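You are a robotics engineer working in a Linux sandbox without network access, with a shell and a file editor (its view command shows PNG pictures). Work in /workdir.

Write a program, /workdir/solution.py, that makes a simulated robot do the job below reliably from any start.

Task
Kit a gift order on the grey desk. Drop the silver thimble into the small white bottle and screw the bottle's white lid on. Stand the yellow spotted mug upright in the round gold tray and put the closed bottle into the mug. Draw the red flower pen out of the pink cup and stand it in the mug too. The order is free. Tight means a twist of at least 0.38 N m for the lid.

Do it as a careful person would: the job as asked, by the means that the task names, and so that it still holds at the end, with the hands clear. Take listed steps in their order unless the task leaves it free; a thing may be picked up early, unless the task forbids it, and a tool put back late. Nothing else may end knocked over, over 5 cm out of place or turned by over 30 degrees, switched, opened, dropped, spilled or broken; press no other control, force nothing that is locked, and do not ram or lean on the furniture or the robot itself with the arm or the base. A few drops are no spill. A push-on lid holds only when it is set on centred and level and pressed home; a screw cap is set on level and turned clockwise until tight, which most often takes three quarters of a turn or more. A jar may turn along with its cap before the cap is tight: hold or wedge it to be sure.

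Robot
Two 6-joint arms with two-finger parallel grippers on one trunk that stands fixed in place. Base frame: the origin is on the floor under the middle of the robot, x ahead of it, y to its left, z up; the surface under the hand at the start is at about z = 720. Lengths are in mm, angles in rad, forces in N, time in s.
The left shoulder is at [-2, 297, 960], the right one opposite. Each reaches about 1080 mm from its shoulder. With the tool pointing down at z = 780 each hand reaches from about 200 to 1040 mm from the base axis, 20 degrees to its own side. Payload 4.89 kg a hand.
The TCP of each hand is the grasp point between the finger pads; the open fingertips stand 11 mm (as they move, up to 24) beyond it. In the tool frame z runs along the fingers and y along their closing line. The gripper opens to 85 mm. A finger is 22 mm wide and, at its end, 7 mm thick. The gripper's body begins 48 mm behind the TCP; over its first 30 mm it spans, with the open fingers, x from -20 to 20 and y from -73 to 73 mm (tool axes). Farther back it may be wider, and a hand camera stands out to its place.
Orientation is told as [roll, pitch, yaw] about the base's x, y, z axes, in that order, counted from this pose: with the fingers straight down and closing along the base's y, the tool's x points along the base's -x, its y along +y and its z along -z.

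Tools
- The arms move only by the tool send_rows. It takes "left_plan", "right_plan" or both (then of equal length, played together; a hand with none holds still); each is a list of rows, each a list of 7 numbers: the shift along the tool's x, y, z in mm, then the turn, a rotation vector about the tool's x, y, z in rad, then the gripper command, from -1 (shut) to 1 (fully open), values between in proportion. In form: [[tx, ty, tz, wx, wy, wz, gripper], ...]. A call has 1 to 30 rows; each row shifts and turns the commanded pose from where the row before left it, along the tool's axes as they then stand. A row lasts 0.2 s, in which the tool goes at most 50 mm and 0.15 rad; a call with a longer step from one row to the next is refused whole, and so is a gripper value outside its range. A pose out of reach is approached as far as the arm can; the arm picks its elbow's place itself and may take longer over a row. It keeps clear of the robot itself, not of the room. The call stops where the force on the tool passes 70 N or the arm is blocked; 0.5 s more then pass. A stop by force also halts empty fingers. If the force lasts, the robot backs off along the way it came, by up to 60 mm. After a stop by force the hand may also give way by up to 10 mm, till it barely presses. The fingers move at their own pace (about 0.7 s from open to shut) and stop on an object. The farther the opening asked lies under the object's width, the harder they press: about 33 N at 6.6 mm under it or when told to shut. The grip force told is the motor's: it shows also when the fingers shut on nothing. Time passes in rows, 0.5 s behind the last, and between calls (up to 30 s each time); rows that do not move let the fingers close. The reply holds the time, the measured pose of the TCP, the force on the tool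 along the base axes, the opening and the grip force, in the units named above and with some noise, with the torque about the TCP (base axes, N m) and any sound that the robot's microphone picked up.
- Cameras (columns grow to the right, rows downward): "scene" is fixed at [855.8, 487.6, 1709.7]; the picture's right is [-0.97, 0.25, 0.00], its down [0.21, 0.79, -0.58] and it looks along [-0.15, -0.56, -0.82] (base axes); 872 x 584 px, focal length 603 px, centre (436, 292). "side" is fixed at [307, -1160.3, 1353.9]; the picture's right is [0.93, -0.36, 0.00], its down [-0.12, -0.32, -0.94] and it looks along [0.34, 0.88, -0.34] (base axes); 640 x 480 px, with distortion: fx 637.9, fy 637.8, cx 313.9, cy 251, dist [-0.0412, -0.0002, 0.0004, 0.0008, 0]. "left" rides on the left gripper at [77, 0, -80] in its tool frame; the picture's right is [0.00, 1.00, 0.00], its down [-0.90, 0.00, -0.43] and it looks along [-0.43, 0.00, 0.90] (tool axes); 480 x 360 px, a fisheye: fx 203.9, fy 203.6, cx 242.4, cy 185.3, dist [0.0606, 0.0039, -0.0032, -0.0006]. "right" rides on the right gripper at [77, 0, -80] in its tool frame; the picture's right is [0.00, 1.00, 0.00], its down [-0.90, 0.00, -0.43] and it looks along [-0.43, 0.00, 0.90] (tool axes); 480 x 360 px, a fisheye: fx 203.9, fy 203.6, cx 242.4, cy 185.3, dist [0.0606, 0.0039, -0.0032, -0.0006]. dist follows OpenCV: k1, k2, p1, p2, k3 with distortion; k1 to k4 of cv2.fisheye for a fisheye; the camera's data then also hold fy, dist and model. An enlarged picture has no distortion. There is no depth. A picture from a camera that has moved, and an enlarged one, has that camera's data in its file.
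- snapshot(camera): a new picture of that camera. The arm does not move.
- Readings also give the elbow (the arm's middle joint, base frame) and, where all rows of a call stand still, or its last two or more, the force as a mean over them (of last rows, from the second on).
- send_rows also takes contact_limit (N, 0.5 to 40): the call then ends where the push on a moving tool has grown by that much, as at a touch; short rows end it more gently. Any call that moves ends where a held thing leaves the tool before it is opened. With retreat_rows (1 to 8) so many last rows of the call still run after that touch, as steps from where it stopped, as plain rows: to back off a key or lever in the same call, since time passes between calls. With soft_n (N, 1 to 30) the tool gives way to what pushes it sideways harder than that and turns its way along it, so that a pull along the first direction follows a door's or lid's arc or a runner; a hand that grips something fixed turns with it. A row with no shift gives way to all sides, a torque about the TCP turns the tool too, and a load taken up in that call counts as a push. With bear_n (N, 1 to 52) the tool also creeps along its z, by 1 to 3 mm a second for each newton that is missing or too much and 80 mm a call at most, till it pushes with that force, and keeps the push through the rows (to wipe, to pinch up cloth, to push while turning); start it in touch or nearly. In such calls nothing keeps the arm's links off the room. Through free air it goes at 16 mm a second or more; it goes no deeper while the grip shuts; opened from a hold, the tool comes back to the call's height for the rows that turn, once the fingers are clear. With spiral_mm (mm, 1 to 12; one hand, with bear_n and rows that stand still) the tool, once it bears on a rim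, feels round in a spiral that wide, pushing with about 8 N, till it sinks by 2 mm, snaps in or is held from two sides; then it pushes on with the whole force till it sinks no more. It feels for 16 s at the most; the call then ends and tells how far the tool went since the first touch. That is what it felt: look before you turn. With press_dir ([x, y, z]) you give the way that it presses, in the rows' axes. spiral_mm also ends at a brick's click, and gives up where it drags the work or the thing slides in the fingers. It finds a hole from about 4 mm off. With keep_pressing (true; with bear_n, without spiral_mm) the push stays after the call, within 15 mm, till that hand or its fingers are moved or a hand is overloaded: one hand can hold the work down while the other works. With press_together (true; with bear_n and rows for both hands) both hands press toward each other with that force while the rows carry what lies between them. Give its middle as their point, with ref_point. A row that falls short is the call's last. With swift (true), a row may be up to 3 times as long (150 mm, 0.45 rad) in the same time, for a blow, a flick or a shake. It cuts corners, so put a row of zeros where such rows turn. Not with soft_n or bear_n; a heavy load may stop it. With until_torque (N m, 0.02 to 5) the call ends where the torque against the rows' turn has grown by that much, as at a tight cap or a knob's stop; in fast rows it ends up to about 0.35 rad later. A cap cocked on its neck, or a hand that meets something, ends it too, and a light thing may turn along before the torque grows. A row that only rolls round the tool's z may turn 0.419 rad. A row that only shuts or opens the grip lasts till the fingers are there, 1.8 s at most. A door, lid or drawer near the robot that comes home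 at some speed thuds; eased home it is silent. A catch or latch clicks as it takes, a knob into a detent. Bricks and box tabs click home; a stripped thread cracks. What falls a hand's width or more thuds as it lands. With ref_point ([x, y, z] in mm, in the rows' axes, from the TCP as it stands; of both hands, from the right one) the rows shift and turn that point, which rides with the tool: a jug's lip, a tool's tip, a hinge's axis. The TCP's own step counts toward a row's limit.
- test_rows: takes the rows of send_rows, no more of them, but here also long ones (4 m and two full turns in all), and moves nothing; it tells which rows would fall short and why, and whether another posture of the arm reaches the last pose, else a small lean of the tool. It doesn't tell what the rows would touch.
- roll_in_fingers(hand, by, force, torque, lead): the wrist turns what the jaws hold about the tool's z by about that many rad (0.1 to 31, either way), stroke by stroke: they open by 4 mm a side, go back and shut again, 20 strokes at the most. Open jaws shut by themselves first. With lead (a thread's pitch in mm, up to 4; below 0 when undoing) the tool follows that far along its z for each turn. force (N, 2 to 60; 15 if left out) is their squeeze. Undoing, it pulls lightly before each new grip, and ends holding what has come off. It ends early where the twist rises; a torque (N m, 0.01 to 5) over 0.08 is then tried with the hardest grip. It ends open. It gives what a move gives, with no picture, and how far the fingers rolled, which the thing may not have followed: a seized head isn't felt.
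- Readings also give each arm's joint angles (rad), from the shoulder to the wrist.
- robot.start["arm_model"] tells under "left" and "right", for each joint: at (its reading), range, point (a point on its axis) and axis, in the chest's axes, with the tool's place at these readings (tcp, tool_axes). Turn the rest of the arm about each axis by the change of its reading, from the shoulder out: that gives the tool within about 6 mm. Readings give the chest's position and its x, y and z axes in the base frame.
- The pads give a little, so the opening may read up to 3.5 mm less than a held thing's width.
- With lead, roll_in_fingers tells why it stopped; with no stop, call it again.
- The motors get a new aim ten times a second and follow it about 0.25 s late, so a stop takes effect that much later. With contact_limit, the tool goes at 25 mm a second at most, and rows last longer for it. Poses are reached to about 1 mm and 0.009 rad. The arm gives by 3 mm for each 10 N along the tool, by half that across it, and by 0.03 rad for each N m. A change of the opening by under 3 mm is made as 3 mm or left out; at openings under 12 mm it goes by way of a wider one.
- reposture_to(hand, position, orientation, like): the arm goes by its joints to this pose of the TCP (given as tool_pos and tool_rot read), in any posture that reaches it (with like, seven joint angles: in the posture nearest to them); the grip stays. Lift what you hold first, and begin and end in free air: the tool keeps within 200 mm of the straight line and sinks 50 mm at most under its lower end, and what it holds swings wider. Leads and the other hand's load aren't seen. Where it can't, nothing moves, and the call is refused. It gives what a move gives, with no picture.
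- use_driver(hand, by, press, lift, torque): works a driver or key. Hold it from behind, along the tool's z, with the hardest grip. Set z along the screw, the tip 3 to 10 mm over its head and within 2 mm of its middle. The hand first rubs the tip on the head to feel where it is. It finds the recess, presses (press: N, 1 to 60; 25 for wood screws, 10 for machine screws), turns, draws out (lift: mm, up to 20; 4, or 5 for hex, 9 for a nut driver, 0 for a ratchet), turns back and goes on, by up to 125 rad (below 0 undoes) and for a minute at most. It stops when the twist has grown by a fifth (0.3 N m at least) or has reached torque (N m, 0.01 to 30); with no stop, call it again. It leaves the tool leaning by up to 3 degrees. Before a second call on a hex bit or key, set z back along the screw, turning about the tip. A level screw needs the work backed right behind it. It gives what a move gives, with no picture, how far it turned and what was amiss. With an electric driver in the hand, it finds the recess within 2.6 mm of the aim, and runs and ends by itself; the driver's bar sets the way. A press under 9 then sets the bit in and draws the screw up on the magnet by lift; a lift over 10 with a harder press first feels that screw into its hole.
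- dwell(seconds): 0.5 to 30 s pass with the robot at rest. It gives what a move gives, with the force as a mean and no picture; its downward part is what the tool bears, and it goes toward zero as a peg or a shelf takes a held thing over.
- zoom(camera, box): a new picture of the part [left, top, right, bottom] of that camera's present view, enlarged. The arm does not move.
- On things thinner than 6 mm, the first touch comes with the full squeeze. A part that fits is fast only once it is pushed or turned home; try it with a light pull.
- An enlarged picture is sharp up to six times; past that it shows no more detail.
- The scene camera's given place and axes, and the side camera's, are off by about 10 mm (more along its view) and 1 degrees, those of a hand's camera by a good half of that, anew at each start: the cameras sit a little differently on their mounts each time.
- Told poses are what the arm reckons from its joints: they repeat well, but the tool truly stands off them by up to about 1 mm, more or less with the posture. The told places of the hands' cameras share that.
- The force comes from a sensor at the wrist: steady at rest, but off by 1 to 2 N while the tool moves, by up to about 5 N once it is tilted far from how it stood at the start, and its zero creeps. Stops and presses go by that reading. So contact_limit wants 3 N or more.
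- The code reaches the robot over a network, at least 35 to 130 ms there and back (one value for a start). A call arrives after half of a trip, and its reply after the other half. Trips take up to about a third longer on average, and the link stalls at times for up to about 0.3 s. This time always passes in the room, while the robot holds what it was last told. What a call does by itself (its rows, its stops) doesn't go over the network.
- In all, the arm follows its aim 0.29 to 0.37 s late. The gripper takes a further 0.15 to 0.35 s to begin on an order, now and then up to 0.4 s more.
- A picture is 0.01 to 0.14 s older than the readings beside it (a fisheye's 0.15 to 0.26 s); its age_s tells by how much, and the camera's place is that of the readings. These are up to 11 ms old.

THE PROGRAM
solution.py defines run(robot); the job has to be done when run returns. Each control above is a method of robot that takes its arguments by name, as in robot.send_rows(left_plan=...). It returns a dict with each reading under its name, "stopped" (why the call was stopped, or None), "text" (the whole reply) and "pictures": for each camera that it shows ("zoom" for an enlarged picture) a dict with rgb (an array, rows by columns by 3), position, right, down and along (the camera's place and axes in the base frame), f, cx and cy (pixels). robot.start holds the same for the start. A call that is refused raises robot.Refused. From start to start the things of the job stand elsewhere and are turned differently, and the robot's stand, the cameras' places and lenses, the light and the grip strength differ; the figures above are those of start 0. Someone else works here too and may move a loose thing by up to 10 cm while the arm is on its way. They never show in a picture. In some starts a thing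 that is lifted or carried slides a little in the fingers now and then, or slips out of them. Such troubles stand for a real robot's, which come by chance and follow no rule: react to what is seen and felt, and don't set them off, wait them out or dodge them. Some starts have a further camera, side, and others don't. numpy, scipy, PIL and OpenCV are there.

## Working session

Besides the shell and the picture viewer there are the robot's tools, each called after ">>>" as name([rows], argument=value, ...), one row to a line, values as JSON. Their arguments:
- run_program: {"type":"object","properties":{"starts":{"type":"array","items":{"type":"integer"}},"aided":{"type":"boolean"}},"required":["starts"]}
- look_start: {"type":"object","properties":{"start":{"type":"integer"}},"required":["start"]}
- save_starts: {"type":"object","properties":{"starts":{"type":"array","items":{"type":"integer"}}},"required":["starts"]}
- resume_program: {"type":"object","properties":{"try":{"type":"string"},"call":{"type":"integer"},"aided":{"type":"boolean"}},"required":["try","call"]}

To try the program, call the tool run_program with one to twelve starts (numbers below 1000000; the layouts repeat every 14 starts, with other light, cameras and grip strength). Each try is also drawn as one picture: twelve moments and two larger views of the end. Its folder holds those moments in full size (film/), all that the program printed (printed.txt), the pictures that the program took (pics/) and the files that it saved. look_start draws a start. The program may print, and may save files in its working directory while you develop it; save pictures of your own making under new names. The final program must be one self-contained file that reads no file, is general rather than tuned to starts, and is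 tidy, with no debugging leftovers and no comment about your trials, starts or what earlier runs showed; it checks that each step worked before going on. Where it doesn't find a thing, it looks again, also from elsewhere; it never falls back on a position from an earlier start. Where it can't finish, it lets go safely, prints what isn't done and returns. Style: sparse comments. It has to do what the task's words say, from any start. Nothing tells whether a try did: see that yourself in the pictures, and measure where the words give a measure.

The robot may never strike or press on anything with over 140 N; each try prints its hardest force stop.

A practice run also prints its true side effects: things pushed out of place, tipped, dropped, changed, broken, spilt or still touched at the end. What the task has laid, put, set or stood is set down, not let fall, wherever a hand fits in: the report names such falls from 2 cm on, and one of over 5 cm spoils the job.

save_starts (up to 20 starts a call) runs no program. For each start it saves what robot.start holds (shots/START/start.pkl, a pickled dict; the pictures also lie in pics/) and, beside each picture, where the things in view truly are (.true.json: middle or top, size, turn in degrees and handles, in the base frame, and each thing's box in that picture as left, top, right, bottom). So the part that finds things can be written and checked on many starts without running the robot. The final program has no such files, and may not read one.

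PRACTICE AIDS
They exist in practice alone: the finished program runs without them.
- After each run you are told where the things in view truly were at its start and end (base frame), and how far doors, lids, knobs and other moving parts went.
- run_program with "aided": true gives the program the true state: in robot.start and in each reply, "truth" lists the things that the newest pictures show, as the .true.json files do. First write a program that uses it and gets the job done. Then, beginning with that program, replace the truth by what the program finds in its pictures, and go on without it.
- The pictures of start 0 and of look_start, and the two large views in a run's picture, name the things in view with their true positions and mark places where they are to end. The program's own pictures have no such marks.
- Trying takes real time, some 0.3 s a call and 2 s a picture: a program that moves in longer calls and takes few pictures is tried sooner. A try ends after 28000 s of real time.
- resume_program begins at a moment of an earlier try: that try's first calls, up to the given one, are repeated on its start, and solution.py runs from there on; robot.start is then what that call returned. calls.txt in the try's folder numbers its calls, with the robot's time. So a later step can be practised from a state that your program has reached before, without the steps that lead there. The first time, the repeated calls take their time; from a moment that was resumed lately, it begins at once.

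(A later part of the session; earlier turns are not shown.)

```bash
sed -n 1000,1440p /workdir/solution.py
```

```text
        self.left.grip(66)
        self.left.move(backed(self.left.pose, 130), pace=20)
        self.park(self.left)

    def seat_lid(self):
        hand = self.right
        self.drop_thimble()
        self.hold_bottle()
        self.pick(hand, "lid", self.left.pose[5])
        seat = self.feet["bottle"] + SEAT * UP
        pose = pose_at(seat, self.left.pose[5] + 0.6)
        self.travel(hand, hand.bringing(seat + 24 * UP, pose), pace=25)
        if self.gauge(hand, 3):
            hand.move(hand.bringing(seat + 24 * UP, pose))
        touched = hand.feel(hand.bringing(seat - 6 * UP, hand.pose))
        self.gauge(hand)
        if touched and hand.held_foot(hand.pose)[2] > seat[2] + 4:
            hand.play([STILL] * 2, bear_n=8, spiral_mm=5)
        if not touched or hand.held_foot(hand.pose)[2] > seat[2] + 4:
            raise Trouble("the lid did not go down over the neck")
        del self.feet["lid"]

    def screw_lid(self):
        hand, best = self.right, 0
        for _ in range(14):
            stopped, rest = self.stroke(1)
            if stopped and self.turned < np.pi:
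                print("The lid binds early, as if cocked: turning it back.")
                while self.turned > -0.5:
                    self.stroke(-1)
                self.turned = 0
            elif stopped:
                twist = self.snug(rest)
                if twist >= TIGHT or min(twist, best) >= TIGHT_ENOUGH:
                    break
                best = max(best, twist)
        else:
            hand.grip(58)
            raise Halt("the lid does not get tight")
        hand.grip(58)
        hand.rise(90)
        self.release_bottle()
        self.feet["closed bottle"] = self.feet.pop("bottle")

    def stroke(self, way):
        """Grip the lid anew and turn it; gives whether the twist ended that, and the twist read at rest."""
        hand = self.right
        start = pose_at(self.feet["bottle"] + 86 * UP, self.left.pose[5] + 0.6 * way)
        hand.grip(47)
        hand.move(start)
        rest = hand.twist
        hand.take("lid", start[:3], GRASPS["lid"].width)
        limits = dict(bear_n=6, until_torque=0.4) if way > 0 else {}
        stopped = hand.play([[0, 0, 0, 0, 0, 0.06 * way]] * 20, **limits)
        self.turned += start[5] - hand.pose[5]
        return stopped, rest

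    def snug(self, rest):
        """Turn on in small steps until the lid is tight or the fingers slip; gives the most twist that it held."""
        hand, most = self.right, 0
        for _ in range(20):
            hand.play([[0, 0, 0, 0, 0, 0.012], STILL, STILL])
            most = max(most, hand.twist - rest)
            if most >= TIGHT or (most > 0.3 and hand.twist - rest < most - 0.08):
                break
        return most

    def stage_mug(self):
        spot = self.free_spot(MUG_SPOT, 95, ("mug", "handle"))
        if norm(self.feet["mug"] - spot) > 60 or self.right.load:
            self.shift(self.right, "mug", spot)

    def stand_bottle(self):
        hand, heading = self.right, self.heading + 0.75 * np.pi
        if hand.load or norm((self.feet["closed bottle"] - self.feet["mug"])[:2]) > 25:
            if not hand.load:
                self.stage_mug()
            self.pick(hand, "closed bottle", heading)
            pose = pose_at(hand.pose[:3], heading)
            if hand.held_foot(hand.pose)[2] < DESK_Z + 25:
                # It is lifted beside the mug, well away from the desk's edges.
                places = self.feet["mug"] + 88 * level(self.heading + np.array([-0.6, -0.9, -0.2, -1.3, -1.7]))
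                poses = [hand.bringing(place + 18 * UP, pose) for place in places]
                self.travel(hand, self.roomiest(hand, poses, 38, ("closed bottle",)), pace=20)
            self.bring_over(hand, "mug", pose, 20, offset=3 * level(heading))
            if hand.feel(shifted(hand.pose, -90 * UP), 4):
                raise Trouble("the bottle met something in the mug")
            self.set_down(hand, DESK_Z + 4)
            hand.grip(hand.width + 3.5)
            hand.rise(30, contact_limit=3)
            hand.rise(60)
        self.travel(hand, hand.station(self.feet["mug"] + 110 * UP, 190, heading))
        self.confirm(hand, "mug")
        self.confirm(hand, "closed bottle")
        offset = (self.feet["mug"] - self.feet["closed bottle"]) * FLAT
        if norm(offset) > 25:
            raise Trouble("the bottle is not in the mug")
        self.roomy_side = unit(offset - 3 * level(heading))
        del self.feet["closed bottle"]

    def pen_grasps(self):
        """Ways to pinch the shaft between the cup's rim and the flower that keep the forearm high."""
        tip, axis, poses = self.feet["cup"] + self.pen.tip, self.pen.axis, []
        pinch = tip + axis * min(140, (DESK_Z + PEN_GRASP - tip[2]) / axis[2])
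        for lean, turn in product((PEN_LEAN, PEN_LEAN - 0.3), (-0.95, -1.1, -0.7, -0.4, 0, 0.4, 0.8, 1.2, 1.6, 2.0)):
            pose = pen_pinch(pinch, axis, level(self.heading + turn), lean)
            if axes_of(pose)[2, 2] < -0.42 and self.right.wrist_joints(pose)[0][2] > DESK_Z + 220:
                poses.append(pose)
        return poses

    def draw_pen(self):
        hand = self.right
        hand.grip(24)
        self.pen = None
        views = self.view_vessel("cup")
        self.find_pen(views, "cup")
        pose = self.roomiest(hand, self.pen_grasps(), 24, ("pen", "cup"))
        self.travel(hand, backed(pose, 70))
        view = hand.look(pose[:3], 60)
        if not self.confirm(hand, "cup", least=0.38):  # the rim shows edge-on from here
            raise Trouble("the cup was moved")
        self.find_pen([*views, view], "cup")
        pose = min(self.pen_grasps(), key=lambda other: norm((other - pose)[3:]))
        hand.move(backed(pose, 30), pace=15)
        if hand.feel(pose):
            raise Trouble("the right hand met something on its way to the pen")
        hand.take("pen", self.feet["cup"] + self.pen.tip, 8)
        axis, self.pen = self.pen.axis, None
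        hand.move(shifted(hand.pose, 15 * UP + 20 * axis), pace=8)
        hand.move(shifted(hand.pose, 110 * axis), pace=15)

    def stand_pen(self):
        left, right = self.left, self.right
        if self.pen and self.pen.vessel == "mug":
            return
        if not right.load:
            self.draw_pen()
        heading = self.heading + np.pi / 4
        pose = pose_at(right.pose[:3], heading, PEN_LEAN)
        # The pen goes in beside the bottle, already leaning the way it is to fall against the rim.
        sideways = np.cross(UP, self.roomy_side)
        slant = unit(UP + 0.19 * sideways)
        for _ in range(6):
            gap = self.feet["mug"] + 26 * self.roomy_side - 10 * sideways + 4 * UP
            self.travel(left, left.station(self.feet["mug"] + 150 * UP, 300, heading - 1.25, 0.9))
            self.travel(right, right.bringing(gap + 128 * slant, pose), pace=25)
            error = np.cross(self.gauge_pen(), slant)
            pose = pose_of(pose[:3], Rotation.from_rotvec(error).as_matrix() @ axes_of(pose))
            if self.confirm(left, "mug", 3) and norm(error) < 0.03:
                break
        else:
            raise Trouble("the pen does not line up with the mug")
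        right.move(right.bringing(gap + 116 * slant - 8 * self.roomy_side, pose), pace=15)
        if not right.feel(right.bringing(gap + 90 * slant, pose), 3.5):
            right.feel(right.bringing(gap - 8 * slant, pose), 3.5)
        if right.held_foot(right.pose)[2] > gap[2] + 12:
            raise Trouble("the pen met something in the mug")
        self.check_target(left, "mug")
        right.grip(36)
        right.move(shifted(right.pose, -70 * level(heading)), pace=15)
        top = self.feet["mug"] + 130 * UP
        view = left.look(top, 80)
        self.pen = Pen("mug", gap - self.feet["mug"], unit(UP + 0.5 * sideways))
        self.park(left)
        self.travel(right, right.station(top, 235, heading))
        self.confirm(right, "mug")
        self.find_pen([view, right.look(top, 80)], "mug")

    def check_pen(self):
        """See from two places that the pen still stands in the mug."""
        hand, top, views = self.left, self.feet["mug"] + 110 * UP, []
        heading = heading_of(top - hand.base)
        for aside in (110, 0):
            self.travel(hand, shifted(hand.station(top, 235, heading, 0.45), aside * level(heading + np.pi / 2)))
            views.append(hand.look(top, 100))
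        self.find_pen(views, "mug")

    def skim_to_tray(self):
        """Carry the filled mug just over the desk to the tray's side, and feel there how low it hangs."""
        hand, tray = self.left, at_height(self.feet["tray"], DESK_Z)
        away = (hand.held_foot(hand.pose) - tray) * FLAT
        if norm(away) < 145:
            return
        hand.rise(12)
        blocked = hand.feel(hand.bringing(tray + 130 * unit(away) + 12 * UP, hand.pose), 4)
        self.set_down(hand, DESK_Z)
        if blocked or hand.held_foot(hand.pose)[2] > DESK_Z + 6:
            hand.grip(GRASPS["mug"].opening)
            raise Trouble("the mug slid in the fingers or met something")
        hand.ground_load()

    def serve_mug(self):
        hand = self.left
        if not hand.load:
            self.stand_pen()
            self.park(self.right)
            self.search(hand, "tray")
            self.search(hand, "mug")
            self.check_pen()
            self.pick(hand, "mug")
            self.skim_to_tray()
        self.bring_over(hand, "tray", hand.pose, 10)
        self.set_down(hand, self.feet["tray"][2] + 5)
        self.check_target(hand, "tray")
        hand.grip(GRASPS["mug"].opening)
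        hand.move(backed(hand.pose, 90), pace=15)

    def check_order(self):
        hand = self.left
        self.stand_pen()
        self.confirm(hand, "mug", least=0.4)
        self.confirm(hand, "tray")
        self.check_pen()
        self.park(hand)
        self.park(self.right)
        if norm((self.feet["mug"] - self.feet["tray"])[:2]) > 25:
            raise Halt("the mug does not stand in the tray")

    # ------------------------------------------------------------ fallen things

    def hints(self, name, place):
        """Places that are worth a close look for a lost thing: around where it was last, then elsewhere."""
        shape = SHAPES[name]
        for middle in (place, *(self.on_desk(u, v) for u, v in ((120, 130), (330, 130), (180, 280)))):
            view, spots = self.overlook(middle, 330, 200), middle + square(160, 4) @ GROUND
            fits = view.candidates(shape, middle, 160, allowed=partial(self.vacant, name))[:2]
            spots = spots[self.vacant(name, spots)]
            if len(spots):
                fits.append(view.fallen(shape, spots)[:2])
            yield from (foot for foot, seen in sorted(fits, key=lambda fit: -fit[1]) if seen > 0.4)
            if middle is place:
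                yield place

    def locate(self, name, place):
        """Find a thing on the desk; gives its heading if it lies on its side."""
        shape = SHAPES[name]
        for near in self.hints(name, place):
            view = self.overlook(near, 200, 75)
            middle, lying, heading = view.fallen(shape, near + square(26, 2) @ GROUND)
            foot, standing = (view.candidates(shape, near, 26) or [(near, 0)])[0]
            if max(lying, standing) > 0.7:
                self.feet[name] = foot if standing >= lying else middle
                return None if standing >= lying else heading
        raise Lost(f"did not find the {name}", name, place)

    def make_room(self, name, room):
        """Move the open bottle or else the mug away if it crowds a thing; gives whether one was moved."""
        for other in ("bottle", "mug"):
            if other in self.feet and 0 < norm(self.feet[other] - self.feet[name]) - SHAPES[other].radius < room:
                wish = BOTTLE_SPOT if other == "bottle" else self.desk_place(self.feet[other])
                self.shift(self.right, other, self.free_spot(wish, 125, (other, "handle")))
                return True
        return False

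    def retrieve(self, name, place):
        """Find a lost thing again, and stand it up if it has fallen over."""
        if name == "thimble" and "bottle" in self.feet and self.thimble_is_in():
            self.feet.pop(name, None)
            return
        if self.left.load:
            neck = self.feet["bottle"] + SEAT * UP
            if name == "lid" and not self.overlook(neck, 190, 50).hollow(neck):
                self.feet[name] = neck
                return
            self.release_bottle()
        heading = self.locate(name, place)
        for _ in range(2):
            if self.make_room(name, 32 if heading is None else 95):
                heading = self.locate(name, self.feet[name])
        if heading is not None:
            self.stand_up(name, heading)
        if name == "lid":
            self.turn_lid_up()
        elif name == "bottle" and "thimble" not in self.feet and not self.thimble_is_in():
            self.feet["thimble"] = place
            raise Lost("the thimble fell out of the bottle", "thimble", place)

    def turn_lid_up(self):
        hand, shape, ahead = self.right, SHAPES["lid"], level(self.heading)
        view = self.overlook(self.feet["lid"], 200, 50)
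        self.confirm(hand, "lid")
        if view.hollow(self.feet["lid"]):
            self.shift(hand, "lid", self.free_spot(TIPPING_SPOT, 130, ("lid",)))
            foot = self.feet["lid"]
            hand.move(pose_at(foot + 45 * UP, self.heading))
            self.tip("lid", foot + shape.radius * ahead, 1)
            self.tip("lid", foot + (shape.radius + shape.height) * ahead, 1)
            self.feet["lid"] = foot + (2 * shape.radius + shape.height) * ahead
            hand.move(backed(hand.pose, 70), pace=15)

    def stand_up(self, name, heading):
        """Take a thing that lies on its side to a free place and tip it onto its foot."""
        hand, shape, grasp, middle = self.right, SHAPES[name], GRASPS[name], self.feet[name]
        turn = (heading - self.heading + np.pi / 2) % (2 * np.pi) - np.pi / 2
        way = 1 if turn > np.pi / 2 else -1
        pose = pose_at(middle + (shape.radius + 17) * UP, self.heading + turn - np.pi * (way > 0))
        pose = self.roomiest(hand, [pose], grasp.opening, (name, "memo pad"))
        hand.grip(grasp.opening)
        self.travel(hand, shifted(pose, 60 * UP))
        if hand.feel(pose, 6):
            raise Trouble(f"the right hand met something on its way down to the {name}")
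        hand.take(name, middle, grasp.width + 1)
        spot = self.free_spot(TIPPING_SPOT, 130, (name,))
        self.travel(hand, hand.bringing(spot + 12 * UP, pose_at(spot, self.heading)), pace=20)
        self.set_down(hand, DESK_Z)
        ahead = way * level(self.heading)
        self.tip(name, spot + shape.height / 2 * ahead, way)
        self.feet[name] = spot + (shape.height / 2 + shape.radius) * ahead
        hand.move(backed(hand.pose, 70), pace=15)

    def tip(self, name, edge, way):
        """Tip a thing by a quarter turn over its lower edge, along the extension or against it."""
        hand, grasp = self.right, GRASPS[name]
        before, after = (pose_at(edge + 26.5 * (UP - side * level(self.heading)), self.heading, side * np.pi / 4)
                         for side in (way, -way))
        hand.grip(grasp.opening)
        hand.rise(12)
        hand.move(shifted(before, 12 * UP), pace=15)
        hand.feel(before)
        hand.take(name, edge, grasp.width + 1)
        hand.rise(25)
        hand.move(shifted(after, 25 * UP), pace=15)
        hand.feel(shifted(after, -4 * UP), 4)
        hand.grip(grasp.opening)

    def locate_pen(self, place):
        """The tip and axis of the pen where it lies around a place."""
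        hand, middle = self.right, place
        for height, reach, least in ((380, 204, 0.1), (280, 24, 0.3)):
            view = self.overlook(middle, height, reach + 110)
            tip, axis, score = fit_lying_pen(view, middle, reach)
            middle = at_height(tip + 85 * axis, DESK_Z)
            if score < least or not self.on_extension(tip + 130 * axis):
                raise Lost("did not find the pen within reach on the desk", "pen", place)
        # It may rest on something, so a view from aside tells how high its ends are.
        side, ends = np.cross(UP, axis), (tip, tip + 140 * axis)
        hand.move(shifted(hand.pose, 110 * side * np.sign(side @ (hand.base - middle))))

        def line(*rises):
            return [end + rise * unit(view.eye - end) for end, rise in zip(ends, rises)]

        tip, axis, score = fit_pen([hand.look(middle, 130)], line, [range(-6, 60, 3)] * 2, np.linspace(8, 135, 14))
        if score < 0.25:
            raise Lost("the views of the pen do not agree", "pen", place)
        return tip, axis

    def retrieve_pen(self, place):
        """Find the pen in the mug or the cup, or else take it up from the desk."""
        hand, self.pen = self.right, None
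        self.park(self.left)
        for vessel in ("mug", "cup"):
            if norm((place - self.feet[vessel])[:2]) < 130:
                with suppress(Lost):
                    return self.find_pen(self.view_vessel(vessel), vessel)
        tip, axis = self.locate_pen(place)
        pinch = tip + 130 * axis
        pinch, facing = at_height(pinch, max(pinch[2], DESK_Z + 13)), heading_of(pinch - hand.base)
        poses = [pen_pinch(pinch, axis, roll * np.cross(UP, axis) - UP, PEN_LEAN) for roll in (0, 0.35, -0.35)]
        for pose in poses:
            pose[5] = facing + np.clip((pose[5] - facing + np.pi) % (2 * np.pi) - np.pi, -2.9, 2.9)
        pose = self.roomiest(hand, poses, 24, ("pen", "memo pad"))
        hand.grip(24)
        self.travel(hand, backed(pose, 50))
        if hand.feel(pose):
            hand.rise(1.5)
        hand.take("pen", tip, 8)
        hand.rise(40)
        hand.move(hand.in_reach(shifted(hand.pose, 210 * UP)), pace=20)

    # ------------------------------------------------------------ trying

    def recover(self, trouble):
        """Draw the empty hands back from the things; make room at a crowded thing, or fetch back a lost one."""
        for hand in (self.right, self.left):
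            if hand.pose[2] < 900 and not hand.load:
                hand.move(backed(hand.pose, 50), pace=15)
        if not isinstance(trouble, (Lost, Crowded)) or self.right.load or self.corner is None:
            return
        if isinstance(trouble, Crowded):
            if self.left.load:
                self.release_bottle()
            if trouble.name in self.feet:
                self.make_room(trouble.name, 85)
        elif trouble.name == "pen":
            self.retrieve_pen(trouble.place)
        elif trouble.name == "mug":
            self.feet["mug"] = trouble.place
        elif trouble.name in GRASPS:
            self.retrieve(trouble.name, trouble.place)

    def attempt(self, step):
        trouble = None
        for _ in range(TRIES):
            try:
                if trouble:
                    self.recover(trouble)
                return step()
            except Trouble as new:
                print(f"Trouble: {new}.")
                trouble = new
        raise Halt(str(trouble))

    def let_go(self):
        """Put down what the hands still hold and draw them clear."""
        for hand in (self.right, self.left):
            with suppress(Trouble, Halt, hand.robot.Refused):
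                if hand.load and hand.held_foot(hand.pose)[2] > DESK_Z + 8:
                    spot = self.free_spot(TIPPING_SPOT, 90, (hand.load.name,))
                    pose = pose_at(spot, self.heading, PEN_LEAN - np.pi / 2) if hand.load.name == "pen" else hand.pose
                    self.travel(hand, hand.bringing(spot + 125 * UP, pose), pace=20)
                    hand.feel(shifted(hand.pose, -140 * UP), 4)
                hand.grip(min(hand.width + 20, 85))
                if hand.pose[2] < 950:
                    hand.move(backed(hand.pose, 90), pace=15)


def run(robot):
    job = Job(robot)
    steps = [(job.survey, "find the things"),
             (job.drop_thimble, "drop the thimble into the bottle"),
             (job.seat_lid, "set the lid on the bottle"),
             (job.screw_lid, "screw the lid tight"),
             (job.stage_mug, "bring the mug within reach of both hands"),
             (job.stand_bottle, "put the bottle into the mug"),
             (job.stand_pen, "stand the pen in the mug"),
             (job.serve_mug, "stand the mug in the tray"),
             (job.check_order, "check the finished order")]
    for done, (step, _) in enumerate(steps):
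        try:
            job.attempt(step)
        except (Halt, robot.Refused) as reason:
            job.let_go()
            print(f"Stopped: {reason}. Not done: {'; '.join(text for _, text in steps[done:])}.")
            return
    print("The gift order is kitted.")
```

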